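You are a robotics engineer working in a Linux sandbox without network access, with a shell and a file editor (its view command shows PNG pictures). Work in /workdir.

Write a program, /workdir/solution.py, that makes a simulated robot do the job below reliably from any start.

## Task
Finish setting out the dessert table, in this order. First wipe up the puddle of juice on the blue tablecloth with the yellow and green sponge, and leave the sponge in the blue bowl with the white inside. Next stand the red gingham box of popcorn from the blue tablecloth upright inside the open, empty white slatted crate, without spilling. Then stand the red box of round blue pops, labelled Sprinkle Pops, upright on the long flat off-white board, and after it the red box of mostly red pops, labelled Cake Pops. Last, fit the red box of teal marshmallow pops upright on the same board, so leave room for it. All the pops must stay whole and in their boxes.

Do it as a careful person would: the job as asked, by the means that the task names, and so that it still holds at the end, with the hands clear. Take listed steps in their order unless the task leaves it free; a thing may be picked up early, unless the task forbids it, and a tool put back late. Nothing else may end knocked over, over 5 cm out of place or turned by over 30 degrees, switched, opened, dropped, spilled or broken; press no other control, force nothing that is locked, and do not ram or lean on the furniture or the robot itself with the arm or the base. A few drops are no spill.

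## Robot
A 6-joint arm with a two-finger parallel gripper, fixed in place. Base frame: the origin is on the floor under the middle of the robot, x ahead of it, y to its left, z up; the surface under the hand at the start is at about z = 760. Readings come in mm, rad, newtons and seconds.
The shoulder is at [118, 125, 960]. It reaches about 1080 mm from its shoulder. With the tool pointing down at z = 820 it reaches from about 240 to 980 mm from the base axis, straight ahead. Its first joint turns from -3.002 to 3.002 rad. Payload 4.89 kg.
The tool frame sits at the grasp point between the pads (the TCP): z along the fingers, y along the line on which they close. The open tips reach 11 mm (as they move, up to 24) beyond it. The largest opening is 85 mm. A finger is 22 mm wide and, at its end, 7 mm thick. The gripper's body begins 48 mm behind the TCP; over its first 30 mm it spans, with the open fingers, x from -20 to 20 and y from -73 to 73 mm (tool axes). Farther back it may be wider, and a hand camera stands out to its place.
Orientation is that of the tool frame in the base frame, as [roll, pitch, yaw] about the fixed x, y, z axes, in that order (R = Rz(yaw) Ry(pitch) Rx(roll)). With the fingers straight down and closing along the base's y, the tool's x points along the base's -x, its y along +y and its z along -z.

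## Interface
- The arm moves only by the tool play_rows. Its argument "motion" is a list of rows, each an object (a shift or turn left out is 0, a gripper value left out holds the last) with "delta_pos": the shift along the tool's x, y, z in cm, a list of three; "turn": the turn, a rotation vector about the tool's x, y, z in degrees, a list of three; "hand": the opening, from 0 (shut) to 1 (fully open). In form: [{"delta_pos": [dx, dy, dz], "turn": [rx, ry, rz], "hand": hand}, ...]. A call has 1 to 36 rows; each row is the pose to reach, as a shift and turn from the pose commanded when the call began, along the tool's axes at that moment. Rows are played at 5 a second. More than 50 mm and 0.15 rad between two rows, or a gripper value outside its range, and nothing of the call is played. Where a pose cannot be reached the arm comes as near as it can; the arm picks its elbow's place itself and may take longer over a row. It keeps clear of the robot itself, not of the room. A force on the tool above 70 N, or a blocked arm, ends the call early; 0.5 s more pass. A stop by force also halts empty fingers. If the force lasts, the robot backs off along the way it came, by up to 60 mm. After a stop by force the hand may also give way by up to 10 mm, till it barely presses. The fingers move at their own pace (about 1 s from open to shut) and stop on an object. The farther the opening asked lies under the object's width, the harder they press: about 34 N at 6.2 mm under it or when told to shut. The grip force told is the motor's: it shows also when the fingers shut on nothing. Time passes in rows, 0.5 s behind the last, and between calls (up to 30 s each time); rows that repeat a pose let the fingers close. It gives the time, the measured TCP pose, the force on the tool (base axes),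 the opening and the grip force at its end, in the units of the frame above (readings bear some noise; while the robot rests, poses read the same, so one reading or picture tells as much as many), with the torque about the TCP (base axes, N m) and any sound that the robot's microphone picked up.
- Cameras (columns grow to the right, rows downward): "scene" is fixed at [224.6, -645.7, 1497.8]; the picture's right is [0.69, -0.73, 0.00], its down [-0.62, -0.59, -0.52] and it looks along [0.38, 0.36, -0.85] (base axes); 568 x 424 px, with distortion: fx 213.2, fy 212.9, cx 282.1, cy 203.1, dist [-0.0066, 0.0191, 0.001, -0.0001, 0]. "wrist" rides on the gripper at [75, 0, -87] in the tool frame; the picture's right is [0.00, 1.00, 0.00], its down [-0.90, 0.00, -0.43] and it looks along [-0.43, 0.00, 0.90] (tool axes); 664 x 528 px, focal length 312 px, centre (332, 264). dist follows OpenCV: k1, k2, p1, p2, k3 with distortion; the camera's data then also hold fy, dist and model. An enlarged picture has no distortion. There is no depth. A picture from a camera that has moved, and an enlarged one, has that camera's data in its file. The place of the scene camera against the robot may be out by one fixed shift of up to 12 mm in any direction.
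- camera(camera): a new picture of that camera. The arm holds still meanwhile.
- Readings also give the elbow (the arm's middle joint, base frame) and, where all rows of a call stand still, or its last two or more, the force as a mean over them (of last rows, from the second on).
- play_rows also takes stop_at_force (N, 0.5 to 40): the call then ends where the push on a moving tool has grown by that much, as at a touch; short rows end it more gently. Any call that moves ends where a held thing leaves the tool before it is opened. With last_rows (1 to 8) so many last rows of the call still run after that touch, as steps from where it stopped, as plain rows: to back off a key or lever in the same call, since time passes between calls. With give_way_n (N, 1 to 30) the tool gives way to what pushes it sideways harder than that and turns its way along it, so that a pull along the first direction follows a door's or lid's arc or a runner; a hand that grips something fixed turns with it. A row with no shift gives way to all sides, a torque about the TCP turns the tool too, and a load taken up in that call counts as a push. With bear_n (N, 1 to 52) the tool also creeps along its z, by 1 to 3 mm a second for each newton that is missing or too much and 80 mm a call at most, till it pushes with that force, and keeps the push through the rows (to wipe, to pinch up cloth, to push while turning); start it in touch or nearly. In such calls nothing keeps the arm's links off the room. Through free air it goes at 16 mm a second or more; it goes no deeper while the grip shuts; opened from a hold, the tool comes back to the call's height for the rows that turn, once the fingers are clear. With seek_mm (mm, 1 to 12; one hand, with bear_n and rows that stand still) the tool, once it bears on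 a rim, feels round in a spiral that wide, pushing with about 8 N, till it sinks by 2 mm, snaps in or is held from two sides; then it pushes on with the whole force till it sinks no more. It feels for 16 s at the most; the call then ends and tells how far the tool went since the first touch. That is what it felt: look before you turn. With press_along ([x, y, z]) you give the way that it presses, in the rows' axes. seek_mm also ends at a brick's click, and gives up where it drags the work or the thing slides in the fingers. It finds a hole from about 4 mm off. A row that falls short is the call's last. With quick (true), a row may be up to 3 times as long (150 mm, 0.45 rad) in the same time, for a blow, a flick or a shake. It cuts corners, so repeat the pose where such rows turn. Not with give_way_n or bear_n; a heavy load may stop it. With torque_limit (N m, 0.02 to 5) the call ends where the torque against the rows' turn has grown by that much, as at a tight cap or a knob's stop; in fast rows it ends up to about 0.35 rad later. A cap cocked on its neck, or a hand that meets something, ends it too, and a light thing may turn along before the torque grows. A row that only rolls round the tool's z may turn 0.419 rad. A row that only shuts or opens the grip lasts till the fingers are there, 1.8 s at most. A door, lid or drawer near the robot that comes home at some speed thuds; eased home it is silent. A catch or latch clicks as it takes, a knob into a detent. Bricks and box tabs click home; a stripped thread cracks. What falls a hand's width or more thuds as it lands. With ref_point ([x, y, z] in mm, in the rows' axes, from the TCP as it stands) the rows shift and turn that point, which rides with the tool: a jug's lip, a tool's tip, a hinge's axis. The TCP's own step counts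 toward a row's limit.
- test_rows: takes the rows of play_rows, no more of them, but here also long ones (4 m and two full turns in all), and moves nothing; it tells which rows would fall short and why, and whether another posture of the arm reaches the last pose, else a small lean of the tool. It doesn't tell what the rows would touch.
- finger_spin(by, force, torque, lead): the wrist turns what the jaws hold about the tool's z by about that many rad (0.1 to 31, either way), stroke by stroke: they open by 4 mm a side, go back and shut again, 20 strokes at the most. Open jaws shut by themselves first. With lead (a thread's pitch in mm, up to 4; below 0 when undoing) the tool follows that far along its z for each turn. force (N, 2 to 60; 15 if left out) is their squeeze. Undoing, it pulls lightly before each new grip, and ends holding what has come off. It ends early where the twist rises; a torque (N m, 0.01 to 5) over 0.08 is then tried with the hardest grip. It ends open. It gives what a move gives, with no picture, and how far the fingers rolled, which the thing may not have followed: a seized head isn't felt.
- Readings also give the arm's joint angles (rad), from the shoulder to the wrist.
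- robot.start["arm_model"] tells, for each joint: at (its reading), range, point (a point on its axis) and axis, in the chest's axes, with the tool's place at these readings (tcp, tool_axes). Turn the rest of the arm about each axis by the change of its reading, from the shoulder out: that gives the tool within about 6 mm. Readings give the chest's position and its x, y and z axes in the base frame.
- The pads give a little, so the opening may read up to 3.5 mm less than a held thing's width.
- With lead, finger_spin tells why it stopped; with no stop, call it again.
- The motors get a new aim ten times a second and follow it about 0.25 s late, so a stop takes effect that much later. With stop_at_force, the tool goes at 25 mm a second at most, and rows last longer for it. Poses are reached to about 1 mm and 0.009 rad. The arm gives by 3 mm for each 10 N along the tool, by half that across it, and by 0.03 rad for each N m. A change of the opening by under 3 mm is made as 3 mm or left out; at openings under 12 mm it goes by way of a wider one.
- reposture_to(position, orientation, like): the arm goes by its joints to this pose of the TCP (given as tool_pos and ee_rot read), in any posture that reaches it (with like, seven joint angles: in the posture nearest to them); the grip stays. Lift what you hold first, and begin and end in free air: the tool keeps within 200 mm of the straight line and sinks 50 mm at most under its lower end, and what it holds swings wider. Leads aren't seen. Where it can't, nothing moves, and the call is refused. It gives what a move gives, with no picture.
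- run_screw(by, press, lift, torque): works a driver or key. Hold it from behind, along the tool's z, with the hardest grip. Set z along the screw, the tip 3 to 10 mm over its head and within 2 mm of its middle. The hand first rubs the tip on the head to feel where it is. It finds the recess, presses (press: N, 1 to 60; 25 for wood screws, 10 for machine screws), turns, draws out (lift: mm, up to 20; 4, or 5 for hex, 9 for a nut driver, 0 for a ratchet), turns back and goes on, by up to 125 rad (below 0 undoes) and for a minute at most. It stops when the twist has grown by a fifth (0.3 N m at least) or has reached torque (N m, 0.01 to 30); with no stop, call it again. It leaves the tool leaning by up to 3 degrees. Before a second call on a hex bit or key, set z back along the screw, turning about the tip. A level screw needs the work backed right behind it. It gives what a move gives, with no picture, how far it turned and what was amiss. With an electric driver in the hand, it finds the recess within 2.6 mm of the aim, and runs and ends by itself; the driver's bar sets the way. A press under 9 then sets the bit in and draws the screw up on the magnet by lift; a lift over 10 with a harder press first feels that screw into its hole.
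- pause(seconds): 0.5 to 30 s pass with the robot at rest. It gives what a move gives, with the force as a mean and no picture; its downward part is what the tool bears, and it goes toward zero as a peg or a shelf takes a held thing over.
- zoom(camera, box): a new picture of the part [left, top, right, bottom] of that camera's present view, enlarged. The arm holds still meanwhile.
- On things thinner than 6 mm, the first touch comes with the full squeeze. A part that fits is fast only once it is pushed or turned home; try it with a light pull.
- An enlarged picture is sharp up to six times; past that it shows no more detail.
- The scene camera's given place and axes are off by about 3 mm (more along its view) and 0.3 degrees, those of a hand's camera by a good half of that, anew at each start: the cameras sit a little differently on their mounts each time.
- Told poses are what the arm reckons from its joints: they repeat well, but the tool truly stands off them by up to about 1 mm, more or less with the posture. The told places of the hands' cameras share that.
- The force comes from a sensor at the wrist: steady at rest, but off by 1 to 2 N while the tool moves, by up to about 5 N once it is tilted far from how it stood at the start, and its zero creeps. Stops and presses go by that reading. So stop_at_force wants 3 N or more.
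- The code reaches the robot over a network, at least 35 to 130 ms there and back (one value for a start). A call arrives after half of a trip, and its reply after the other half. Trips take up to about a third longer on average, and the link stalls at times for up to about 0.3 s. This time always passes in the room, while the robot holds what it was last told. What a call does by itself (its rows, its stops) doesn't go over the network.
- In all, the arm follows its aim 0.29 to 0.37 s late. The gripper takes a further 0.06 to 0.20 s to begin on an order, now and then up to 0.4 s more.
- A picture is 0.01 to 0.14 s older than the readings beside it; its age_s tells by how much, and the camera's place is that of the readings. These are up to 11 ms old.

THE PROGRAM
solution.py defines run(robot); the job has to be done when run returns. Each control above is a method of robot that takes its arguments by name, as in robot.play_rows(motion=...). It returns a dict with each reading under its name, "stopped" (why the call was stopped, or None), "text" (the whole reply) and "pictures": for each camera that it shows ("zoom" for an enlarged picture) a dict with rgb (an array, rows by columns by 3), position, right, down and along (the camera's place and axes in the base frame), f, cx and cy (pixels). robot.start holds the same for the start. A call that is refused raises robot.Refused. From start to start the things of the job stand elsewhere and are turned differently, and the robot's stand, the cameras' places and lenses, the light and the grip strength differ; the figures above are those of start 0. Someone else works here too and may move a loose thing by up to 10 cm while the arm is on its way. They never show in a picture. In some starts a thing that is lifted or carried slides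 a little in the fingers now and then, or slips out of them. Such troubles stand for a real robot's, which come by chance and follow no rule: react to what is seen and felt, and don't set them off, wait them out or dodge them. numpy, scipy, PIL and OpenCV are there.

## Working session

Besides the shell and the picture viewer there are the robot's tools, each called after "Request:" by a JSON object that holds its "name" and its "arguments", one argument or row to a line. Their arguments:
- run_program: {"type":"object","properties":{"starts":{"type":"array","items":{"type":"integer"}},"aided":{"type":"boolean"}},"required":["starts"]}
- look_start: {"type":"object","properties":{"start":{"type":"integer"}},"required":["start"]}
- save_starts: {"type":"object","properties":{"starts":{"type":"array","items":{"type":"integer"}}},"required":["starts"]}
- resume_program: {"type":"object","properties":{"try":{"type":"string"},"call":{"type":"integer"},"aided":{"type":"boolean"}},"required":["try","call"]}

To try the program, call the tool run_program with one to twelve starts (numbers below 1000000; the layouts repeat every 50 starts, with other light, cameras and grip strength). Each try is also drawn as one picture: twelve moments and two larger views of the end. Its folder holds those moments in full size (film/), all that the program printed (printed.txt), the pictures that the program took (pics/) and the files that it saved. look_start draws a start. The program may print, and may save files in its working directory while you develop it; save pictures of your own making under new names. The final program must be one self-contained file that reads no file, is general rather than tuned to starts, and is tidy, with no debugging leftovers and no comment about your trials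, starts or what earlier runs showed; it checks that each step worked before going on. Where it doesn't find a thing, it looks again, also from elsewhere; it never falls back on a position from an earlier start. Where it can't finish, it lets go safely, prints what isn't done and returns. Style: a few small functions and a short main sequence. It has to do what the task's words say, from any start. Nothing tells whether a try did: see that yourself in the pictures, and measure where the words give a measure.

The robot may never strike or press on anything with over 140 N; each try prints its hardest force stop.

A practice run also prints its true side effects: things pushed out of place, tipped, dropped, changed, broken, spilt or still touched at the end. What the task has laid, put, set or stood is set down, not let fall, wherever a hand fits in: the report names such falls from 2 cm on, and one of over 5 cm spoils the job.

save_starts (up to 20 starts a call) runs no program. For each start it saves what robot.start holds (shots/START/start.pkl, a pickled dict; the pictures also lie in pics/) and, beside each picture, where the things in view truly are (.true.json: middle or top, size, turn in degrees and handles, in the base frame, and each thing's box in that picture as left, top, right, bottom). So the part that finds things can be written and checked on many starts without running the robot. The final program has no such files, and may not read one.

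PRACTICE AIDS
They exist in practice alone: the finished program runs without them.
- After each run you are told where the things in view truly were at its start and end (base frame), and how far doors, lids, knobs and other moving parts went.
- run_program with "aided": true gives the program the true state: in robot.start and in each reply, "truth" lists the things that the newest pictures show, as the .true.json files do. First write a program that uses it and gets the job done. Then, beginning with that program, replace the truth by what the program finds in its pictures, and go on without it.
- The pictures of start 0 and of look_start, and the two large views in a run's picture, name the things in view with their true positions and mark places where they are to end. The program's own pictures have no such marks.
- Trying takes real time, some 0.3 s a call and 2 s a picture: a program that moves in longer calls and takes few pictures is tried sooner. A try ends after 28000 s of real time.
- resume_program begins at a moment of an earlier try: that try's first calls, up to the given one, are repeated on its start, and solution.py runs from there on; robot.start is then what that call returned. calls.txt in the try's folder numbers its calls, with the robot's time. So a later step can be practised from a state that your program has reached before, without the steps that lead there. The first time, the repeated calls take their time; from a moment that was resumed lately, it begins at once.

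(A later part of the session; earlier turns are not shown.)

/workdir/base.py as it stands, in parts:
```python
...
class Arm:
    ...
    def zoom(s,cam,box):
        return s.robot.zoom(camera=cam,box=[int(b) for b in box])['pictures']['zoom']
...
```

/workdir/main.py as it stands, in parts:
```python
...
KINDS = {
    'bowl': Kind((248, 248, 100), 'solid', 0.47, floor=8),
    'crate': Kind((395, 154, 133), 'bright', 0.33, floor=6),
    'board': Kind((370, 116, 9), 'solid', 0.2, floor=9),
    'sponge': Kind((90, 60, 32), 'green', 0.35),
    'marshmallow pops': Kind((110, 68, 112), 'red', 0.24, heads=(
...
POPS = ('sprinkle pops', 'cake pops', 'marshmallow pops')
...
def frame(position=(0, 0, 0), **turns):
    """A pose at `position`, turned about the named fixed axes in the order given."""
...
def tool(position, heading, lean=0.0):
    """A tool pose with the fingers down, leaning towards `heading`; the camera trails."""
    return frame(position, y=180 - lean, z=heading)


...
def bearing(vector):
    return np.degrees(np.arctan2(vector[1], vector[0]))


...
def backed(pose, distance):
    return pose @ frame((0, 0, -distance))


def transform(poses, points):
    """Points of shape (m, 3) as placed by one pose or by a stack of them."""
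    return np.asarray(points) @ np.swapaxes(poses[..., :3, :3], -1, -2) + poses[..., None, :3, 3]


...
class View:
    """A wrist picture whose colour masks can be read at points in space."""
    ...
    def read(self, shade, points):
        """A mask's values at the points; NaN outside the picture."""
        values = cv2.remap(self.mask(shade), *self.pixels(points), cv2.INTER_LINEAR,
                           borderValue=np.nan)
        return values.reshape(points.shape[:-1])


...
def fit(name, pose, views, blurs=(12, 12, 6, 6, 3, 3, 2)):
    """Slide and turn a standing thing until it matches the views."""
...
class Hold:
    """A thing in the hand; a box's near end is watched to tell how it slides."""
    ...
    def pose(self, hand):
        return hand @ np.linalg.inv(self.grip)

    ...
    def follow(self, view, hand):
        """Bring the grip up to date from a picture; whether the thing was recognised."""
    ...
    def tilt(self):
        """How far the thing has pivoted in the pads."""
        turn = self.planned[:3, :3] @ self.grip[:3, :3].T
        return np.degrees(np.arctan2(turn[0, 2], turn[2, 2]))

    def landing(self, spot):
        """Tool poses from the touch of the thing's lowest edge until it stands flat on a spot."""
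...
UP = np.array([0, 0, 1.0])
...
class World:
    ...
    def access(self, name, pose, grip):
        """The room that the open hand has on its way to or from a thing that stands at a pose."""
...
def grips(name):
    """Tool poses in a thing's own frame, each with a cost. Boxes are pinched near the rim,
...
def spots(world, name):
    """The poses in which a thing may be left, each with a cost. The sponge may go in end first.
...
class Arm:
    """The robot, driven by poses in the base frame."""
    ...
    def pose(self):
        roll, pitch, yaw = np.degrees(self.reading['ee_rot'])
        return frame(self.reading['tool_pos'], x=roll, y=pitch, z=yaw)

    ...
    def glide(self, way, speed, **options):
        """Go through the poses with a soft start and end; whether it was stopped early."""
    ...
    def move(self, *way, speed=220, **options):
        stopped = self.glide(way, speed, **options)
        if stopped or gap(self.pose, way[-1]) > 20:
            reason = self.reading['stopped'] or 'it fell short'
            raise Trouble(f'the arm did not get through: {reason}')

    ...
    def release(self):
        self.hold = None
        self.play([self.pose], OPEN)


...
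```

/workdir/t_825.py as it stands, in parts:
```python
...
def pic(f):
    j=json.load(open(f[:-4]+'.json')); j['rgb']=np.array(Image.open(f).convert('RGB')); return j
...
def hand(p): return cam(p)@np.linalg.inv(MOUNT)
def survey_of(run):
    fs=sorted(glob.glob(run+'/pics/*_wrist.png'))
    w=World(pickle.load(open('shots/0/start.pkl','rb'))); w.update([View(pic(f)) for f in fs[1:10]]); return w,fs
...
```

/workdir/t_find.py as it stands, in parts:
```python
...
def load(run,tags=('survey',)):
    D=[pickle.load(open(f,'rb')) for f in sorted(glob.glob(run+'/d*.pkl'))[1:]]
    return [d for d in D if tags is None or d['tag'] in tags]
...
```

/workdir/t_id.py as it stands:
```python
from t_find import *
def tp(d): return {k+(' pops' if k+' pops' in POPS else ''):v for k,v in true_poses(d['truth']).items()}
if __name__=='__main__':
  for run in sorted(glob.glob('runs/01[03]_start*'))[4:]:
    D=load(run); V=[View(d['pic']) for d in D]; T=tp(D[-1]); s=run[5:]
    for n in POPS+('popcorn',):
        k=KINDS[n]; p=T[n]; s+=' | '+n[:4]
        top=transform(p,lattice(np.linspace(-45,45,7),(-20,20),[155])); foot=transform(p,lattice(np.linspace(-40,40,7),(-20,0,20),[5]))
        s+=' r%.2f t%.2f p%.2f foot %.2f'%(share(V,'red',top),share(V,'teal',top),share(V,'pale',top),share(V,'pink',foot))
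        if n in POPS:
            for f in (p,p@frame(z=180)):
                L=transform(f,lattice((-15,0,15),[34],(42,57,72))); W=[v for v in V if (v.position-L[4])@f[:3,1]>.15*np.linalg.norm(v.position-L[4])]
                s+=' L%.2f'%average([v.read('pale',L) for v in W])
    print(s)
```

```bash
cd /workdir; cat runs/048_start938/printed.txt | cut -c1-170 | head -26; python - <<'E'
from PIL import Image
r='runs/048_start938/'
sheet=Image.new('RGB',(1600,900))
for k,n in enumerate(('held','open','b8','b20','b40')):
    im=Image.open(r+'z_'+n+'.png').convert('RGB'); print(im.size)
    sheet.paste(im.resize((533,400)),(k%3*533,k//3*450))
sheet.paste(Image.open(r+'w_b40.png').resize((533,424)),(1066,450))
sheet.save('/tmp/s2.png')
E
```

```text
held [ 816.8 -495.4  873.2] [3.3, 2.1, -0.4] 68.0
    {'name': 'marshmallow pop box', 'centre': [839.0, -519.0, 828.0], 'size': [111.0, 70.0, 112.0], 'yaw': 135.0, 'tilt': 3, 'foot_top_z': [769.0, 887.0]}
    {'name': 'marshmallow pop', 'centre': [833.0, -494.0, 872.0], 'size': [28.0, 28.0, 121.0], 'yaw': 135.0, 'tilt': 10, 'foot_top_z': [809.0, 935.0]}
    {'name': 'marshmallow pop', 'centre': [804.0, -506.0, 879.0], 'size': [28.0, 28.0, 136.0], 'yaw': 134.0, 'tilt': 13, 'foot_top_z': [809.0, 949.0]}
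    {'name': 'marshmallow pop', 'centre': [816.0, -476.0, 878.0], 'size': [28.0, 28.0, 136.0], 'yaw': 136.0, 'tilt': 18, 'foot_top_z': [808.0, 948.0]}
    {'name': 'marshmallow pop', 'centre': [819.0, -522.0, 881.0], 'size': [28.0, 28.0, 137.0], 'yaw': 135.0, 'tilt': 7, 'foot_top_z': [810.0, 951.0]}
    {'name': 'marshmallow pop', 'centre': [849.0, -510.0, 877.0], 'size': [28.0, 28.0, 131.0], 'yaw': 134.0, 'tilt': 6, 'foot_top_z': [810.0, 944.0]}
    {'name': 'marshmallow pop', 'centre': [835.0, -538.0, 877.0], 'size': [28.0, 28.0, 132.0], 'yaw': 135.0, 'tilt': 9, 'foot_top_z': [809.0, 945.0]}
    {'name': 'marshmallow pop', 'centre': [865.0, -526.0, 875.0], 'size': [28.0, 28.0, 130.0], 'yaw': 134.0, 'tilt': 13, 'foot_top_z': [807.0, 942.0]}
    {'name': 'marshmallow pop', 'centre': [852.0, -554.0, 872.0], 'size': [28.0, 28.0, 128.0], 'yaw': 135.0, 'tilt': 18, 'foot_top_z': [806.0, 938.0]}
    {'name': 'marshmallow pop', 'centre': [881.0, -543.0, 868.0], 'size': [28.0, 28.0, 125.0], 'yaw': 134.0, 'tilt': 23, 'foot_top_z': [804.0, 932.0]}
    {'name': 'marshmallow pop', 'centre': [816.0, -477.0, 878.0], 'size': [28.0, 28.0, 136.0], 'yaw': 136.0, 'tilt': 18, 'foot_top_z': [808.0, 948.0]}
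    {'name': 'marshmallow pop', 'centre': [865.0, -526.0, 875.0], 'size': [28.0, 28.0, 130.0], 'yaw': 135.0, 'tilt': 13, 'foot_top_z': [807.0, 942.0]}
open [ 816.8 -495.5  873.2] [3.7, 1.5, 0.0] 85.1
    {'name': 'marshmallow pop box', 'centre': [835.0, -518.0, 825.0], 'size': [111.0, 70.0, 112.0], 'yaw': 136.0, 'tilt': 0, 'foot_top_z': [769.0, 881.0]}
    {'name': 'marshmallow pop', 'centre': [826.0, -491.0, 868.0], 'size': [28.0, 28.0, 121.0], 'yaw': 140.0, 'tilt': 13, 'foot_top_z': [805.0, 931.0]}
    {'name': 'marshmallow pop', 'centre': [843.0, -505.0, 874.0], 'size': [28.0, 28.0, 131.0], 'yaw': 135.0, 'tilt': 6, 'foot_top_z': [807.0, 941.0]}
    {'name': 'marshmallow pop', 'centre': [798.0, -503.0, 874.0], 'size': [28.0, 28.0, 136.0], 'yaw': 135.0, 'tilt': 16, 'foot_top_z': [804.0, 944.0]}
    {'name': 'marshmallow pop', 'centre': [813.0, -519.0, 877.0], 'size': [28.0, 28.0, 137.0], 'yaw': 137.0, 'tilt': 9, 'foot_top_z': [806.0, 948.0]}
    {'name': 'marshmallow pop', 'centre': [809.0, -474.0, 873.0], 'size': [28.0, 28.0, 136.0], 'yaw': 106.0, 'tilt': 21, 'foot_top_z': [803.0, 942.0]}
    {'name': 'marshmallow pop', 'centre': [830.0, -535.0, 875.0], 'size': [28.0, 28.0, 132.0], 'yaw': 136.0, 'tilt': 7, 'foot_top_z': [807.0, 942.0]}
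    {'name': 'marshmallow pop', 'centre': [859.0, -522.0, 873.0], 'size': [28.0, 28.0, 130.0], 'yaw': 135.0, 'tilt': 11, 'foot_top_z': [805.0, 941.0]}
    {'name': 'marshmallow pop', 'centre': [847.0, -551.0, 871.0], 'size': [28.0, 28.0, 128.0], 'yaw': 137.0, 'tilt': 15, 'foot_top_z': [804.0, 937.0]}
    {'name': 'marshmallow pop', 'centre': [876.0, -539.0, 868.0], 'size': [28.0, 28.0, 125.0], 'yaw': 134.0, 'tilt': 20, 'foot_top_z': [803.0, 932.0]}
b8 [ 812.5 -490.1  876.2] [4.2, 1.3, -0.7] 85.1
b20 [ 803.  -481.9  879.7] [3.9, 1.8, -0.2] 85.1
(568, 421)
(568, 421)
(568, 421)
(568, 421)
(568, 421)
```

View /tmp/s2.png

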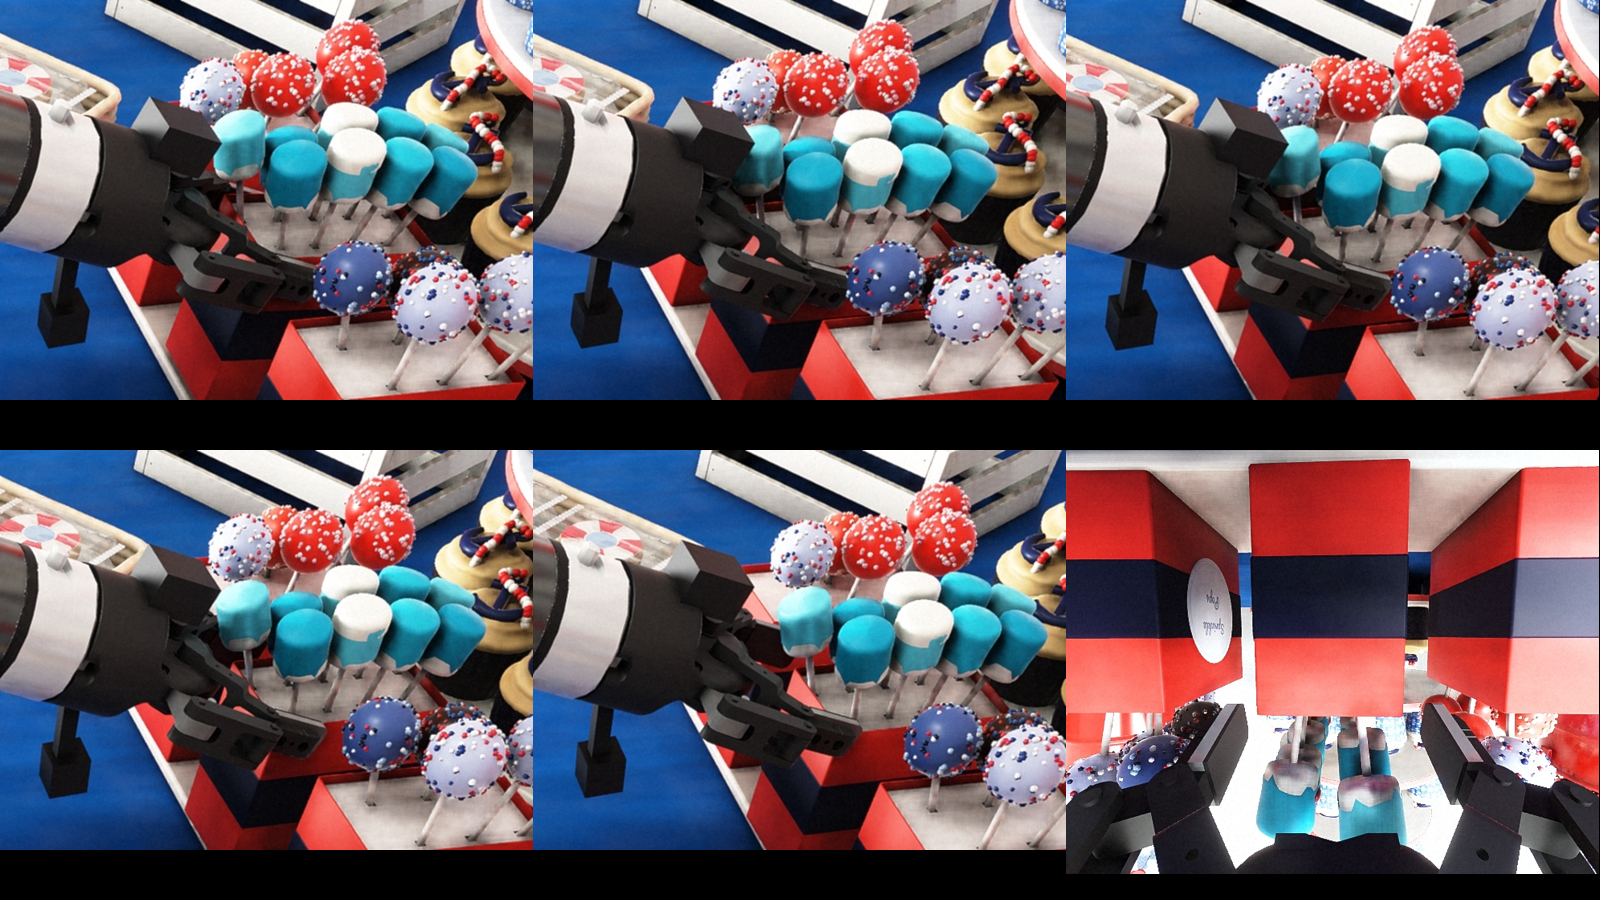

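```bash
cd /workdir; cp main.py solution.py; cat > t_gap.py <<'E'
from main import *
np.set_printoptions(precision=1,suppress=True,linewidth=200)
def boxd(p,lo,hi): return np.linalg.norm(p-p.clip(lo,hi),axis=-1)
def head_pts(name,h):
    h=np.array(h,float)
    if name!='marshmallow pops':
        v=np.random.default_rng(0).normal(size=(600,3)); return h+18*v/np.linalg.norm(v,axis=1,keepdims=True)
    foot=np.array([h[0]*0.35,h[1]*0.8,38]); ax=(h-foot)/np.linalg.norm(h-foot); u=np.cross(ax,(0,1,0)); u/=np.linalg.norm(u); v=np.cross(ax,u)
    a=np.linspace(0,2*np.pi,36)
    return np.vstack([h+ax*t+14*(np.cos(a)[:,None]*u+np.sin(a)[:,None]*v) for t in np.linspace(-16,16,7)])
PARTS={'plug':((-57,-15,-115),(-35,15,-77)),'knuck':((-20,-73,-90),(20,73,-48)),'body':((-30,-38,-110),(37,38,-84))}
if __name__=='__main__':
  for name in POPS:
    L,_,H=KINDS[name].size
    ok={(round(g[0,3]),round(np.degrees(np.arccos(-g[2,2])))):c for c,g in grips(name)}
    print(name)
    for end in (0,180):
        for inset in (21,17,14):
            row=[]
            for lean in range(45,90,5):
                g=frame(z=end)@tool((inset-L/2,0,H-15),0,lean)
                p=transform(np.linalg.inv(g),np.vstack([head_pts(name,h) for h in KINDS[name].heads]))
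                c=ok.get((round(g[0,3]),lean))
                row.append('%d: p%2.0f k%2.0f %s'%(lean,boxd(p,*PARTS['plug']).min(),boxd(p,*PARTS['knuck']).min(),'%.2f'%c if c is not None else ' -- '))
            print(' ',end,inset,' | '.join(row))
E
python t_gap.py; cat t_all.py | head -40
```

```text
sprinkle pops
  0 21 45: p18 k 1 0.37 | 50: p22 k 6 0.17 | 55: p26 k10 0.08 | 60: p30 k15 0.04 | 65: p34 k19 0.02 | 70: p38 k23 0.01 | 75: p43 k28 0.01 | 80: p47 k32 0.01 | 85: p52 k36  -- 
  0 17 45: p21 k 5 0.45 | 50: p25 k 9 0.34 | 55: p29 k14 0.29 | 60: p33 k18 0.27 | 65: p37 k23 0.26 | 70: p42 k27 0.26 | 75: p46 k31 0.26 | 80: p51 k35 0.25 | 85: p56 k39  -- 
  0 14 45: p23 k 8  --  | 50: p27 k12  --  | 55: p31 k17  --  | 60: p36 k21  --  | 65: p40 k25  --  | 70: p45 k30  --  | 75: p49 k34  --  | 80: p54 k38  --  | 85: p59 k42  -- 
  180 21 45: p 0 k 0  --  | 50: p 0 k 2  --  | 55: p 0 k 9  --  | 60: p 0 k15  --  | 65: p 0 k21 0.49 | 70: p 5 k26 0.19 | 75: p11 k31 0.07 | 80: p18 k36 0.02 | 85: p25 k40  -- 
  180 17 45: p 0 k 0  --  | 50: p 0 k 4  --  | 55: p 0 k11  --  | 60: p 0 k17  --  | 65: p 3 k23 0.55 | 70: p 8 k28 0.36 | 75: p15 k32 0.29 | 80: p21 k37 0.26 | 85: p29 k41  -- 
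  180 14 45: p 0 k 0  --  | 50: p 0 k 6  --  | 55: p 0 k13  --  | 60: p 1 k18  --  | 65: p 5 k24  --  | 70: p11 k29  --  | 75: p17 k33  --  | 80: p24 k38  --  | 85: p31 k42  -- 
cake pops
  0 21 45: p15 k 0  --  | 50: p18 k 0 0.43 | 55: p22 k 5 0.20 | 60: p25 k 9 0.09 | 65: p29 k14 0.04 | 70: p33 k18 0.02 | 75: p38 k23 0.01 | 80: p42 k27 0.01 | 85: p47 k31  -- 
  0 17 45: p18 k 0 0.75 | 50: p21 k 4 0.48 | 55: p25 k 8 0.36 | 60: p29 k13 0.30 | 65: p33 k17 0.27 | 70: p37 k22 0.27 | 75: p41 k26 0.26 | 80: p46 k30 0.26 | 85: p51 k34  -- 
  0 14 45: p20 k 2  --  | 50: p24 k 7  --  | 55: p27 k11  --  | 60: p31 k16  --  | 65: p35 k20  --  | 70: p40 k24  --  | 75: p44 k28  --  | 80: p49 k33  --  | 85: p54 k37  -- 
  180 21 45: p10 k 0  --  | 50: p 7 k 0  --  | 55: p 5 k 0  --  | 60: p 5 k 0  --  | 65: p 6 k 0  --  | 70: p 9 k 0  --  | 75: p12 k 3 0.38 | 80: p16 k 8 0.16 | 85: p20 k12  -- 
  180 17 45: p10 k 0  --  | 50: p 7 k 0  --  | 55: p 7 k 0  --  | 60: p 7 k 0  --  | 65: p10 k 0  --  | 70: p13 k 0 0.83 | 75: p16 k 5 0.50 | 80: p20 k 9 0.36 | 85: p24 k14  -- 
  180 14 45: p10 k 0  --  | 50: p 8 k 0  --  | 55: p 8 k 0  --  | 60: p10 k 0  --  | 65: p12 k 0  --  | 70: p15 k 2  --  | 75: p19 k 6  --  | 80: p23 k11  --  | 85: p27 k15  -- 
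marshmallow pops
  0 21 45: p 3 k 0  --  | 50: p 2 k 0  --  | 55: p 1 k 0  --  | 60: p 0 k 0  --  | 65: p 2 k 0  --  | 70: p 6 k 2 0.33 | 75: p10 k 6 0.14 | 80: p15 k11 0.06 | 85: p21 k15  -- 
  0 17 45: p 4 k 0  --  | 50: p 4 k 0  --  | 55: p 3 k 0  --  | 60: p 2 k 0  --  | 65: p 6 k 0 0.77 | 70: p 9 k 3 0.47 | 75: p14 k 8 0.34 | 80: p19 k12 0.29 | 85: p25 k17  -- 
  0 14 45: p 5 k 0  --  | 50: p 4 k 0  --  | 55: p 4 k 0  --  | 60: p 5 k 0  --  | 65: p 8 k 2  --  | 70: p12 k 6  --  | 75: p17 k10  --  | 80: p22 k14  --  | 85: p28 k19  -- 
  180 21 45: p12 k 0  --  | 50: p11 k 0  --  | 55: p10 k 0  --  | 60: p 9 k 0  --  | 65: p 7 k 0  --  | 70: p 9 k 0  --  | 75: p12 k 1 0.52 | 80: p16 k 4 0.23 | 85: p20 k 7  -- 
  180 17 45: p13 k 0  --  | 50: p13 k 0  --  | 55: p12 k 0  --  | 60: p11 k 0  --  | 65: p10 k 0  --  | 70: p13 k 1  --  | 75: p16 k 3 0.58 | 80: p20 k 8 0.40 | 85: p24 k11  -- 
  180 14 45: p14 k 0  --  | 50: p14 k 0  --  | 55: p13 k 0  --  | 60: p12 k 0  --  | 65: p12 k 0  --  | 70: p15 k 3  --  | 75: p19 k 6  --  | 80: p23 k10  --  | 85: p27 k14  -- 
from t_id import *
from tl import truth
from scipy import ndimage as ndi
np.set_printoptions(precision=1,suppress=True,linewidth=200)
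ST=np.load('static.npy')
def world_of(i):
    w=World(pickle.load(open(f'shots/{i}/start.pkl','rb')))
    w.things={k+(' pops' if k+' pops' in POPS else ''):v for k,v in true_poses(truth(i)).items()}
    B=w.things['board']; L=(GRID-B[:3,3])@B[:3,:3]
    w.to_clutter=ndi.map_coordinates(ST,[(958.8-L[...,1]-250)/3,(L[...,0]+227.7+900)/3],order=1,cval=500)
    if 'bowl' not in w.things: w.things['bowl']=frame(polar(700,12 if i!=18 else 57,760))
    return w
if __name__=='__main__':
  for i in map(int,sys.argv[1:]):
    w=world_of(i); s=str(i); t0=time.time(); at=tool(polar(790,-73,1200),117,-28)
    for n in HOMES:
        try: grip,spot=plan(w,n,at)
        except Trouble as e: s+=' | FAIL '+n; w.things.pop(n); continue
        take=w.things[n]@grip; leave=spot@grip; c,way=w.haul(take,leave,n,grip); P=np.array(way)[:,:3,3]; st=np.linalg.norm(np.diff(P,axis=0),axis=1); hi=(P[1:,2]+P[:-1,2])/2-grip[2,3]-760>45; loc=np.linalg.inv(w.things[HOMES[n]])@spot
        c0=w.route(at,backed(take,120))
        s+='|%s %.0f,%.0f,%.0f c%s %.0f %.0f %.0f'%(n[:2],np.degrees(np.arctan2(-grip[2,0],-grip[2,2])),grip[0,3],loc[0,3]+loc[2,0]*60,'NONE' if c0 is None else round(w.clearance(c0)),w.access(n,w.things[n],grip),w.clearance(way,n,grip),w.access(n,spot,grip))
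        s+=' sw%.2f sl%.0f'%(w.linkage.solve(np.array(subdivide(way,25)+[backed(take,120),backed(leave,120)]))[0][:,4].max(),w.linkage.solve(np.array(subdivide(way,25)+[backed(take,120),backed(leave,120)]))[1].min())
        s+=' H%.0f/%.0f'%(st[hi].sum(),st.sum())
        w.things[n]=spot; at=backed(leave,120)
    print(s,'%.0fs'%(time.time()-t0),flush=True)
```

```bash
cd /workdir; nproc; cat dbg.py | head -70; cat l2.sh; sh l2.sh 045_start915 200 | tail -40
```

```text
2


# ---- development logging
import pickle as _pk, traceback as _tb, time as _t
_F=open('log.txt','w')
def _log(*a): print(*a,file=_F,flush=True)
def _p(p): return '(%.0f %.0f %.0f %.1f)'%(*p[:3,3],bearing(p[:3,0]))
_n=[0]
_look=Arm.look
def look(self):
    r=self.robot.camera(camera='wrist'); _n[0]+=1
    _pk.dump(dict(pic=r['pictures']['wrist'],pose=self.pose,tag='',hold=self.hold and (self.hold.name,self.hold.grip),truth=r.get('truth')),open('d%03d.pkl'%_n[0],'wb'))
    _log('  look',_n[0])
    return View(r['pictures']['wrist'],self.hold.corners(self.pose) if self.hold else None)
Arm.look=look
_play=Arm.play
def play(self,poses,opening=None,**o):
    try: return _play(self,poses,opening,**o)
    finally:
        r=self.reading
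        if opening is not None or o or r['stopped']: _log('   play',len(poses),opening,{k:v for k,v in o.items() if k!='press_along'},np.round(r['tool_pos'],1),'F',np.round(r['ft_force'],1),'w',r['gripper_width'],r['gripper_force'],(r['stopped'] or '')[:70])
Arm.play=play
def _wrap(owner,name,show):
    f=owner[name] if isinstance(owner,dict) else getattr(owner,name)
    def g(*a,**k):
        try: r=f(*a,**k)
        except Trouble as e: _log('TROUBLE in',name,e); raise
        _log(name,show(r,*a)); return r
    if isinstance(owner,dict): owner[name]=g
    else: setattr(owner,name,g)
_G=globals()
def _upd(r,w,v):
    _pk.dump((w.things,w.puddle,w.to_clutter),open('w%03d.pkl'%_n[0],'wb'))
    return ' '.join(n[:4]+_p(p)+'%.2f'%(quality(n,p,v)*likeness(n,p,v)) for n,p in w.things.items())+' puddle %d'%(w.puddle.sum()*16)
_wrap(World,'update',_upd)
_wrap(_G,'plan',lambda r,w,n,h:'%s lean %.0f x %.0f spot %s access %.0f %.0f'%(n,np.degrees(np.arctan2(-r[0][2,0],-r[0][2,2])),r[0][0,3],_p(r[1]),w.access(n,w.things[n],r[0]),w.access(n,r[1],r[0])))
_wrap(_G,'sight',lambda r,a,w,n,c:n+_p(w.things[n])+' q %.2f'%quality(n,w.things[n],c))
_wrap(_G,'confirm',lambda r,w,n,v:n+_p(w.things[n])+' %.2f'%(gingham_end(w.things[n],v) if n=='popcorn' else quality(n,w.things[n],[v])))
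def _fol(r,h,v,hand):
    d=h.planned@np.linalg.inv(h.grip)
    m=(h.planned-h.grip)[:3,3]
    return '%d x%.1f z%.1f tilt %.1f like %.2f'%(r,m[0],m[2],np.degrees(np.arctan2(d[0,2],d[2,2])),h.likeness(v,hand@np.linalg.inv(h.grip)))
_wrap(Hold,'follow',_fol)
def _mv(r,w,views):
    return ' '.join('%s %.2f'%(n[:3],b) for n in w.things if (b:=w.bareness(n,views))>0.04 and not (n=='sponge' and n in w.done))
_wrap(World,'moved',_mv)
_wrap(_G,'juice',lambda r,*a:r.sum()*16)
for _k in ('set_down','pick','grasp','withdraw','wipe','carry'): _wrap(_G,_k,lambda r,a,*b:'done t=%.0f'%a.reading['time'])
def _be(r,name,pose,views):
    span=range(-100,101,10); poses=pose@offsets(lattice(span,span,[0]),(-6,0,6),'z')
    off=np.linalg.norm(poses[:,:3,3]-pose[:3,3],axis=1)>25; m=match(name,poses,views,12)
    return '%s %d %.2f'%(name,r,m[off].max()-m[~off].max())
_wrap(_G,'better_elsewhere',_be)
grep -v "^moved $\|^  look\|^juice\|^withdraw\|^set_down done\|^carry done" runs/$1/log.txt | sed -E 's/\{.stop_at_force.: ([0-9.]+)\}/s\1/; s/stopped in row ([0-9]+): the force on the tool.*/TOUCH\1/; s/ None / /; s/ +/ /g; s/^update.*(popc\([^)]*\)[0-9.]+)/update \1/' | cut -c1-${2:-200}
 play 18 s7 [ 931.9 -446.6 887.8] F [ 1.3 1.3 -2.7] w 68.5 17.7 
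follow 1 x-0.0 z0.0 tilt 1.0 like 0.96
better_elsewhere board 0 -0.04
 play 5 s4.5 [ 932.7 -447.6 875.7] F [ 1.3 0.6 -2.2] w 68.5 17.7 
 play 14 s4.5 [ 932.2 -447.8 866.1] F [1.4 0.6 0.1] w 68.5 18.0 TOUCH9
follow 1 x-0.0 z0.0 tilt 0.3 like 0.97
 play 1 85.0 {} [ 932.2 -447.7 866.1] F [ 1.1 1. -0.3] w 84.8 0.1 
confirm cake pops(959 -472 769 -44.5) 0.71
plan marshmallow pops lean 70 x -34 spot (873 -555 769 -44.8) access 29 19
moved mar 0.16
 play 28 s5 [ 262.2 -612.3 1038.3] F [-1.4 1.2 2.2] w 84.8 0.0 
 play 28 s5 [ 261.2 -610.9 935.4] F [-1.3 1.1 1.8] w 84.8 0.1 
sight marshmallow pops(441 -437 760 44.3) q 0.75
sight marshmallow pops(441 -435 760 44.3) q 0.85
sight marshmallow pops(441 -435 760 44.3) q 0.87
 play 14 s7 [ 417.2 -458.9 857.5] F [-1.3 0.7 1.9] w 84.8 0.0 
 play 1 67 {} [ 417. -459. 857.6] F [-1.6 0.3 2.1] w 69.3 6.3 
 play 1 63.95 {} [ 417. -459.2 857.7] F [-1.9 0.4 2.5] w 68.9 16.7 
 play 1 60.900000000000006 {} [ 416.8 -459.4 857.8] F [-2. 0.1 2.7] w 67.2 26.1 
follow 1 x0.0 z0.0 tilt 0.0 like 0.98
grasp done t=662
pick done t=662
 play 16 s7 [ 490.7 -466.5 886.6] F [-1.2 0.8 -0.6] w 67.2 26.2 
follow 1 x-0.0 z0.0 tilt 0.4 like 0.93
 play 15 s7 [ 576.9 -469.7 887.4] F [-0.6 1. -0.6] w 67.2 26.3 
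follow 1 x-0.0 z0.0 tilt 0.3 like 0.96
 play 15 s7 [ 649. -465.1 887.3] F [-0.1 1.3 -1.4] w 67.2 26.2 
follow 1 x-0.5 z0.0 tilt 0.3 like 0.91
 play 15 s7 [ 703.6 -451.9 887.3] F [ 0.5 0.7 -1.9] w 67.2 26.1 
follow 1 x-0.5 z0.5 tilt 0.3 like 0.84
 play 15 s7 [ 748.8 -432.6 886. ] F [ 0.9 1.3 -1.5] w 67.2 25.8 
follow 1 x-0.5 z0.0 tilt 0.3 like 0.85
 play 18 s7 [ 847.4 -530.3 887.7] F [ 0.9 1.4 -2.2] w 67.2 26.5 
follow 1 x0.0 z0.5 tilt 0.3 like 0.88
better_elsewhere board 0 -0.13
 play 5 s4.5 [ 848.5 -530.8 875.2] F [ 1.3 0.7 -2.1] w 67.2 25.9 
 play 14 s4.5 [ 847.9 -530.9 866.6] F [1.4 0.9 0.9] w 67.2 25.7 TOUCH9
follow 1 x0.0 z0.5 tilt 0.3 like 0.88
 play 1 85.0 {} [ 847.9 -530.9 866.6] F [1.1 1.3 0.6] w 85.3 0.2 
confirm marshmallow pops(875 -554 769 -42.4) 0.75
```

```bash
cd /workdir; time (seq 0 49 | OMP_NUM_THREADS=1 OPENBLAS_NUM_THREADS=1 xargs -P 4 -n 13 python t_all.py > /tmp/all_old.txt); sort -n /tmp/all_old.txt | awk -F'|' '{print $1,"|",$4,"|",$5,"|",$6}' | sed 's/ sw[0-9.]* sl[0-9]* H[0-9/]*//g'
```

```text
0 | sp 45,-32,-118 c50 35 20 20 | ca 50,-34,118 c44 20 20 45 | ma 70,-34,-0 c34 36 17 18 49s
1 | sp 45,-32,-118 c50 35 20 20 | ca 50,-34,118 c44 20 20 45 | ma 70,-34,-0 c34 36 17 18 46s
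2 | sp 45,-32,-118 c49 35 20 20 | ca 50,-34,118 c44 20 20 45 | ma 70,-34,-0 c34 36 17 18 42s
3 | sp 45,-32,-118 c34 36 26 26 | ca 45,-38,118 c50 24 24 47 | ma 70,-34,0 c37 36 17 18 49s
4 | sp 45,-32,-118 c50 35 17 17 | ca 50,-34,118 c45 21 20 45 | ma 70,-34,-0 c39 38 17 18 43s
5 | sp 45,-32,-118 c50 36 26 26 | ca 45,-38,118 c50 24 24 47 | ma 70,-34,0 c37 36 17 18 50s
6 | sp 45,-32,-118 c50 35 12 12 | ca 55,-34,118 c43 18 18 41 | ma 70,-34,-0 c39 38 17 18 39s
7 | sp 45,-32,-118 c50 35 17 17 | ca 50,-34,118 c45 20 20 45 | ma 70,-34,-0 c39 38 17 18 43s
8 | sp 45,-32,-118 c50 35 14 14 | ca 55,-34,118 c43 19 19 43 | ma 70,-34,0 c29 34 17 18 39s
9 | sp 45,-32,-118 c49 35 20 20 | ca 50,-34,118 c44 20 20 45 | ma 70,-34,-0 c34 36 17 18 37s
10 | sp 45,-32,-118 c49 35 20 20 | ca 50,-34,118 c44 20 20 45 | ma 70,-34,-0 c34 36 17 18 45s
11 | sp 45,-32,-118 c49 35 20 20 | ca 50,-34,118 c44 20 20 45 | ma 70,-34,-0 c34 36 17 18 42s
12 | sp 45,-32,-118 c50 36 17 17 | ca 50,-34,118 c45 21 20 45 | ma 70,-34,-0 c39 38 17 18 35s
13 | sp 45,-32,-118 c34 36 26 26 | ca 45,-38,118 c50 24 24 47 | ma 70,-34,0 c37 36 17 18 44s
14 | sp 45,-32,-118 c50 35 20 20 | ca 50,-34,118 c44 20 20 45 | ma 70,-34,-0 c34 36 17 18 43s
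15 | sp 45,-32,-118 c50 35 17 17 | ca 50,-34,118 c45 21 20 45 | ma 70,-34,-0 c39 38 17 18 38s
16 | sp 45,-32,-118 c50 35 20 20 | ca 50,-34,118 c44 20 20 45 | ma 70,-34,-0 c34 36 17 18 46s
17 | sp 45,-32,-118 c49 35 20 20 | ca 50,-34,118 c44 20 19 44 | ma 70,-34,-0 c34 37 17 18 40s
18 | sp 45,-32,-118 c50 35 32 26 | ca 45,-38,118 c49 17 17 46 | ma 70,-34,0 c37 35 17 18 41s
19 | sp 45,-32,-118 c50 35 20 20 | ca 50,-34,118 c44 20 20 45 | ma 70,-34,-0 c34 36 17 18 45s
20 | sp 45,-32,-118 c50 35 14 14 | ca 55,-34,118 c43 19 19 43 | ma 70,-34,0 c29 34 17 18 39s
21 | sp 45,-32,-118 c49 35 20 20 | ca 50,-34,118 c44 20 20 45 | ma 70,-34,-0 c34 36 17 18 44s
22 | sp 45,-32,-118 c50 35 17 17 | ca 50,-34,118 c45 20 20 45 | ma 70,-34,-0 c39 38 17 18 43s
23 | sp 45,-32,-118 c50 35 20 20 | ca 50,-34,118 c44 20 20 45 | ma 70,-34,-0 c34 36 17 18 41s
24 | sp 45,-32,-118 c50 35 22 22 | ca 45,-38,118 c49 26 26 47 | ma 70,-34,-0 c39 34 17 18 46s
25 | sp 45,-32,-118 c49 35 20 20 | ca 50,-34,118 c44 20 20 45 | ma 70,-34,-0 c34 36 17 18 38s
26 | sp 45,-32,-118 c50 35 14 14 | ca 55,-34,118 c43 19 19 43 | ma 70,-34,0 c29 34 17 18 46s
27 | sp 45,-32,-118 c50 35 14 14 | ca 55,-34,118 c43 19 19 43 | ma 70,-34,0 c29 34 17 18 37s
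28 | sp 45,-32,-118 c49 35 20 20 | ca 50,-34,118 c44 20 19 44 | ma 70,-34,-0 c34 37 17 18 43s
29 | sp 45,-32,-118 c50 35 22 22 | ca 45,-38,118 c49 26 26 47 | ma 70,-34,-0 c39 34 17 18 50s
30 | sp 45,-32,-118 c39 35 14 14 | ca 55,-34,118 c43 19 19 43 | ma 70,-34,0 c29 34 17 18 40s
31 | sp 45,-32,-118 c50 35 14 14 | ca 55,-34,118 c43 19 19 43 | ma 70,-34,0 c29 34 17 18 44s
32 | sp 45,-32,-118 c50 35 22 22 | ca 45,-38,118 c49 26 26 47 | ma 70,-34,-0 c39 34 17 18 41s
33 | sp 45,-32,-118 c50 35 20 20 | ca 50,-34,118 c44 20 19 44 | ma 70,-34,-0 c34 37 17 18 42s
34 | sp 45,-32,-118 c50 36 26 26 | ca 45,-38,118 c50 24 24 47 | ma 70,-34,0 c37 36 17 18 38s
35 | sp 45,-32,-118 c49 35 20 20 | ca 50,-34,118 c44 20 20 45 | ma 70,-34,-0 c34 36 17 18 50s
36 | sp 45,-32,-118 c39 35 14 14 | ca 55,-34,118 c43 19 19 43 | ma 70,-34,0 c29 34 17 18 50s
37 | sp 45,-32,-118 c50 35 22 22 | ca 45,-38,118 c49 26 26 47 | ma 70,-34,-0 c39 34 17 18 46s
38 | sp 45,-32,-118 c49 35 20 20 | ca 50,-34,118 c44 20 20 45 | ma 70,-34,-0 c34 36 17 18 31s
39 | sp 45,-32,-118 c50 35 20 20 | ca 50,-34,118 c44 20 20 45 | ma 70,-34,-0 c34 36 17 18 43s
40 | sp 45,-32,-118 c34 36 26 26 | ca 45,-38,118 c50 24 24 47 | ma 70,-34,0 c37 36 17 18 47s
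41 | sp 45,-32,-118 c39 35 14 14 | ca 55,-34,118 c43 19 19 43 | ma 70,-34,0 c29 34 17 18 42s
42 | sp 45,-32,-118 c50 35 14 14 | ca 55,-34,118 c43 19 19 43 | ma 70,-34,0 c29 34 17 18 47s
43 | sp 45,-32,-118 c34 36 26 26 | ca 45,-38,118 c50 24 24 47 | ma 70,-34,0 c37 36 17 18 43s
44 | sp 45,-32,-118 c39 35 31 25 | ca 45,-38,118 c49 17 17 46 | ma 70,-34,0 c37 36 17 18 43s
45 | sp 45,-32,-118 c50 35 12 12 | ca 55,-34,118 c43 18 18 41 | ma 70,-34,-0 c39 38 17 18 46s
46 | sp 45,-32,-118 c34 36 26 26 | ca 45,-38,118 c50 24 24 47 | ma 70,-34,0 c37 36 17 18 41s
47 | sp 45,-32,-118 c50 35 14 14 | ca 55,-34,118 c43 19 19 43 | ma 70,-34,0 c29 34 17 18 41s
48 | sp 45,-32,-118 c34 36 26 26 | ca 45,-38,118 c50 24 24 47 | ma 70,-34,0 c37 36 17 18 47s
49 | sp 45,-32,-118 c49 35 20 20 | ca 50,-34,118 c44 20 19 44 | ma 70,-34,-0 c34 37 17 18 51s
real	9m18.965s
user	18m20.806s
sys	0m0.511s
```

```bash
cd /workdir; cat > t_938.py <<'E'
from t_825 import *
run='runs/047_start938'
w,fs=survey_of(run)
f=lambda n:run+'/pics/%03d_wrist.png'%n
name='marshmallow pops'
org=fit(name,w.things[name],[View(pic(f(n))) for n in (197,199,201)])
h=Hold(name,org,hand(pic(f(205))))
print(h.planned[:3,3])
for n in (205,208,210,212,214,216,219,223):
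    p=pic(f(n)); H=hand(p); r=h.follow(View(p),H)
    print(n,H[:3,3],r,(h.planned-h.grip)[:3,3],'tilt %.1f'%h.tilt())
for k in ('sprinkle pops','cake pops'):
    w.things[k]=spots(w,k)[0 if k[0]=='s' else 2][1]
for c,g in grips(name):
    if g[0,3]<0:
        print('%.2f'%c,g[0,3],round(np.degrees(np.arccos(-g[2,2]))),'take %.0f'%w.access(name,w.things[name],g),['%.0f'%w.access(name,s,g) for _,s in spots(w,name)])
E
python t_938.py
python - <<'E'
import glob,re,collections
rows=[]
for f in sorted(glob.glob('/workdir/runs/0[34]*/log.txt')):
    L=open(f).read().split('\n'); name=None; last=None; rolled=False
    for i,l in enumerate(L):
        if l.startswith('plan '): name=l.split()[1]
        if l.startswith('follow'): last=l
        if "'stop_at_force': 15" in l: rolled=True
        if 'play 1 85.0' in l and name in('marshmallow','cake','sprinkle') and last:
            z=float(re.search(r'([\d.]+) ?\] F',l).group(1)); t=re.search(r'tilt (-?[\d.]+)',last)
            if t: rows.append((name,float(t.group(1)),z,rolled,f.split('/')[-2]))
            rolled=False; last=None
import numpy as np
for n in ('sprinkle','cake','marshmallow'):
    r=[x for x in rows if x[0]==n and x[2]>862]; t=np.array([x[1] for x in r]); z=np.array([x[2] for x in r])
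    print(n,len(r),'rolled',sum(x[3] for x in r),'tilt pct',np.percentile(t,[0,5,25,50,75,90,95,100]),'z',np.percentile(z,[0,5,25,50,75,90,95,100]))
print([x for x in rows if x[0]=='marshmallow' and (x[1]>1.2 or x[3] or x[2]>869)])
E
```

```text
[-38.7  -0.1  96.4]
205 [ 379.2 -426.4  856.4] True [0. 0. 0.] tilt 0.0
208 [ 476.4 -434.1  885.5] True [-0.2  0.  -2.5] tilt 2.9
210 [ 580.7 -436.1  892.5] True [-0.2  0.  -2.5] tilt 3.2
212 [ 656.1 -429.6  893.1] True [-0.2  0.  -2.5] tilt 3.2
214 [ 696.  -415.5  894.2] True [-0.2  0.  -2.5] tilt 2.9
216 [ 714.1 -391.1  892.1] True [-0.2 -0.  -2.5] tilt 3.2
219 [ 812.7 -491.1  891.8] True [-0.2 -0.  -2.5] tilt 3.2
223 [ 815.8 -494.7  872.5] True [-0.2 -0.  -2.5] tilt 2.9
0.33 -34.0 70 take 24 ['-464', '9']
0.14 -34.0 75 take 22 ['-477', '7']
0.06 -34.0 80 take 20 ['-488', '-16']
0.77 -38.0 65 take 25 ['-452', '8']
0.47 -38.0 70 take 23 ['-467', '12']
0.34 -38.0 75 take 23 ['-480', '7']
0.29 -38.0 80 take 20 ['-492', '-16']
sprinkle 91 rolled 21 tilt pct [-5.   -0.3   0.3   0.7   1.05  1.4   1.95  5.3 ] z [ 862.6   865.85  866.5   867.1   870.3  1139.9  1140.65 1141.2 ]
cake 66 rolled 14 tilt pct [0.   0.3  0.7  0.95 1.4  1.65 1.8  2.4 ] z [864.6   865.9   866.4   866.8   867.1   867.65  867.975 874.1  ]
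marshmallow 74 rolled 9 tilt pct [-0.4   -0.3    0.     0.3    0.7    0.8    1.335  2.5  ] z [863.3  865.8  866.3  866.7  870.1  874.94 878.17 883.8 ]
[('marshmallow', 0.7, 873.1, False, '030_start543'), ('marshmallow', -0.1, 863.3, True, '030_start547'), ('marshmallow', 1.3, 878.1, False, '030_start547'), ('marshmallow', 0.5, 883.5, True, '030_start547'), ('marshmallow', 1.4, 878.3, False, '030_start547'), ('marshmallow', 0.3, 870.6, False, '030_start624'), ('marshmallow', 1.3, 870.3, False, '031_start624'), ('marshmallow', -0.0, 871.8, False, '031_start624'), ('marshmallow', -0.3, 869.5, False, '031_start624'), ('marshmallow', -0.0, 870.6, False, '031_start651'), ('marshmallow', -0.0, 875.0, False, '031_start653'), ('marshmallow', -0.3, 877.2, False, '031_start653'), ('marshmallow', 0.3, 874.8, False, '031_start654'), ('marshmallow', 2.5, 879.0, False, '031_start654'), ('marshmallow', 2.4, 871.7, False, '032_start706'), ('marshmallow', 2.3, 876.6, False, '041_start831'), ('marshmallow', -0.2, 869.5, True, '041_start837'), ('marshmallow', 0.2, 871.8, True, '042_start842'), ('marshmallow', 0.4, 871.8, True, '043_start902'), ('marshmallow', 0.8, 871.0, True, '043_start903'), ('marshmallow', 0.7, 883.8, True, '044_start909'), ('marshmallow', 0.8, 870.5, True, '044_start911'), ('marshmallow', 0.5, 868.4, True, '045_start911')]
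```

```bash
cd /workdir; cat >> t_938.py <<'E'
import pickle
pickle.dump(dict(grip=h.grip,planned=h.planned,pattern=h.pattern,origin=h.origin,things=w.things),open('/workdir/h938.pkl','wb'))
E
python t_938.py >/dev/null
cat > dbg_938.py <<'E'


def run(robot):
    from PIL import Image
    import pickle
    arm = Arm(robot)
    def shot(tag):
        r = robot.camera(camera='scene'); p = r['pictures']['scene']
        d = np.array([817,-495,893]) - np.array(p['position'])
        u = p['cx'] + p['f'] * (d @ p['right']) / (d @ p['along']); v = p['cy'] + p['f'] * (d @ p['down']) / (d @ p['along'])
        z = robot.zoom(camera='scene', box=[int(u - 45), int(v - 34), int(u + 45), int(v + 34)])
        Image.fromarray(np.uint8(z['pictures']['zoom']['rgb'])).save(f'z_{tag}.png')
        w = robot.camera(camera='wrist')
        print(tag, arm.pose[:3, 3].round(1), arm.reading['ft_force'], [(t['centre'],t['tilt']) for t in r.get('truth', []) + w.get('truth', []) if t['name']=='marshmallow pop box'][:1])
    if ROLL:
        s = pickle.load(open('/workdir/h938.pkl', 'rb')) if False else H938
        h = Hold('marshmallow pops', np.array(s['origin']), np.array(s['origin']) @ np.array(s['planned']))
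        h.grip = np.array(s['grip'])
        spot = frame((0, 0, 769), z=bearing(h.pose(arm.pose)[:3, 1]) - 90)
        spot[:2, 3] = (arm.pose - h.landing(spot)[0])[:2, 3]
        way = h.landing(spot)
        way[:, :3, 3] += arm.pose[:3, 3] - way[0, :3, 3] - UP
        print('stopped', arm.glide(way[1:], 15, stop_at_force=15))
        shot('held')
    arm.release()
    if ROLL:
        shot('open')
    arm.move(backed(arm.pose, 120), speed=80)
    shot('back')
E
python - <<'E'
import pickle
s=pickle.load(open('/workdir/h938.pkl','rb'))
open('/workdir/dbg_938.py','a').write('H938=%r\n'%{k:s[k].tolist() for k in('grip','planned','origin')})
E
cat main.py dbg_938.py > solution.py; echo "ROLL=False" >> solution.py
```

```text
(no output)
```

Request:
{"name": "resume_program", "arguments": {
  "try": "047_start938",
  "call": 190,
  "aided": true
}}

```text
start 938: the program ran to its end; ended at 407 s after 5 calls; force stops 0; side effects: none; picture: runs/049_start938/film.png
truly, at the start (base frame, mm): sponge middle [360.0, -203.0, 776.0]; gingham popcorn box middle [115.0, -480.0, 842.0], turned -166.0 degrees; sprinkle pop box middle [615.0, -403.0, 816.0], turned -135.0 degrees; long white board middle [839.0, -517.0, 764.0], turned -135.0 degrees; cake pop box middle [707.0, -240.0, 816.0], turned -135.0 degrees; marshmallow pop box middle [403.0, -403.0, 816.0], turned -135.0 degrees; marshmallow pop middle [388.0, -440.0, 865.0], turned -136.0 degrees; marshmallow pop middle [404.0, -425.0, 868.0], turned -135.0 degrees; marshmallow pop middle [359.0, -428.0, 864.0], turned -134.0 degrees; marshmallow pop middle [420.0, -408.0, 866.0], turned -135.0 degrees; marshmallow pop middle [391.0, -395.0, 865.0], turned -135.0 degrees; marshmallow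 pop middle [376.0, -411.0, 859.0], turned -134.0 degrees; marshmallow pop middle [407.0, -378.0, 864.0], turned -135.0 degrees; marshmallow pop middle [436.0, -392.0, 862.0], turned -134.0 degrees; marshmallow pop middle [425.0, -362.0, 859.0], turned -136.0 degrees; blue sprinkle cake pop middle [585.0, -413.0, 864.0], turned -134.0 degrees
truly, at the end (base frame, mm): sponge middle [617.0, 33.0, 784.0]; gingham popcorn box middle [575.0, -832.0, 848.0], turned -67.0 degrees; sprinkle pop box middle [752.0, -599.0, 825.0], turned 135.0 degrees; long white board middle [839.0, -517.0, 764.0], turned -135.0 degrees; cake pop box middle [921.0, -433.0, 825.0], turned 136.0 degrees; marshmallow pop box middle [836.0, -518.0, 825.0], turned 135.0 degrees; marshmallow pop middle [811.0, -474.0, 873.0], turned 115.0 degrees; marshmallow pop middle [799.0, -503.0, 874.0], turned 139.0 degrees; marshmallow pop middle [828.0, -491.0, 868.0], turned 138.0 degrees; marshmallow pop middle [814.0, -519.0, 877.0], turned 137.0 degrees; marshmallow pop middle [844.0, -506.0, 874.0], turned 134.0 degrees; blue sprinkle cake pop middle [887.0, -423.0, 872.0], turned 135.0 degrees; blue sprinkle cake pop middle [742.0, -569.0, 873.0], turned 136.0 degrees; marshmallow pop middle [831.0, -535.0, 875.0], turned 136.0 degrees; marshmallow pop middle [860.0, -522.0, 873.0], turned 135.0 degrees; red cake pop middle [912.0, -447.0, 873.0], turned 136.0 degrees
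back [ 737.8 -414.7  914. ] [3.9, 1.3, -0.6] [([836.0, -518.0, 825.0], 0)]
```

```bash
cd /workdir; cat main.py dbg_938.py > solution.py; echo "ROLL=True" >> solution.py
```

```text
(no output)
```

Request:
{"name": "resume_program", "arguments": {
  "try": "047_start938",
  "call": 190,
  "aided": true
}}

```text
start 938: the program ran to its end; ended at 410 s after 12 calls; force stops 0; side effects: none; picture: runs/050_start938/film.png
truly, at the start (base frame, mm): sponge middle [360.0, -203.0, 776.0]; gingham popcorn box middle [115.0, -480.0, 842.0], turned -166.0 degrees; sprinkle pop box middle [615.0, -403.0, 816.0], turned -135.0 degrees; long white board middle [839.0, -517.0, 764.0], turned -135.0 degrees; cake pop box middle [707.0, -240.0, 816.0], turned -135.0 degrees; marshmallow pop box middle [403.0, -403.0, 816.0], turned -135.0 degrees; marshmallow pop middle [388.0, -440.0, 865.0], turned -136.0 degrees; marshmallow pop middle [404.0, -425.0, 868.0], turned -135.0 degrees; marshmallow pop middle [359.0, -428.0, 864.0], turned -134.0 degrees; marshmallow pop middle [420.0, -408.0, 866.0], turned -135.0 degrees; marshmallow pop middle [391.0, -395.0, 865.0], turned -135.0 degrees; marshmallow pop middle [376.0, -411.0, 859.0], turned -134.0 degrees; marshmallow pop middle [407.0, -378.0, 864.0], turned -135.0 degrees; marshmallow pop middle [436.0, -392.0, 862.0], turned -134.0 degrees; marshmallow pop middle [425.0, -362.0, 859.0], turned -136.0 degrees; blue sprinkle cake pop middle [585.0, -413.0, 864.0], turned -134.0 degrees
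truly, at the end (base frame, mm): sponge middle [617.0, 33.0, 784.0]; gingham popcorn box middle [575.0, -832.0, 848.0], turned -67.0 degrees; sprinkle pop box middle [752.0, -599.0, 825.0], turned 135.0 degrees; long white board middle [839.0, -517.0, 764.0], turned -135.0 degrees; cake pop box middle [921.0, -433.0, 825.0], turned 136.0 degrees; marshmallow pop box middle [837.0, -517.0, 825.0], turned 135.0 degrees; marshmallow pop middle [812.0, -472.0, 873.0], turned 136.0 degrees; marshmallow pop middle [800.0, -502.0, 874.0], turned 134.0 degrees; marshmallow pop middle [829.0, -490.0, 868.0], turned 135.0 degrees; marshmallow pop middle [815.0, -518.0, 877.0], turned 135.0 degrees; blue sprinkle cake pop middle [887.0, -423.0, 872.0], turned 135.0 degrees; marshmallow pop middle [845.0, -505.0, 874.0], turned 134.0 degrees; blue sprinkle cake pop middle [742.0, -569.0, 873.0], turned 136.0 degrees; marshmallow pop middle [831.0, -534.0, 874.0], turned 135.0 degrees; marshmallow pop middle [861.0, -522.0, 873.0], turned 134.0 degrees; red cake pop middle [912.0, -447.0, 873.0], turned 136.0 degrees
stopped False
held [ 813.2 -491.3  869.1] [3.0, 2.8, 3.6] [([837.0, -517.0, 825.0], 0)]
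open [ 813.1 -491.2  869. ] [3.7, 1.4, 0.1] [([837.0, -517.0, 825.0], 0)]
back [ 734.5 -411.2  908.6] [3.7, 1.4, -0.9] [([837.0, -517.0, 825.0], 0)]
```

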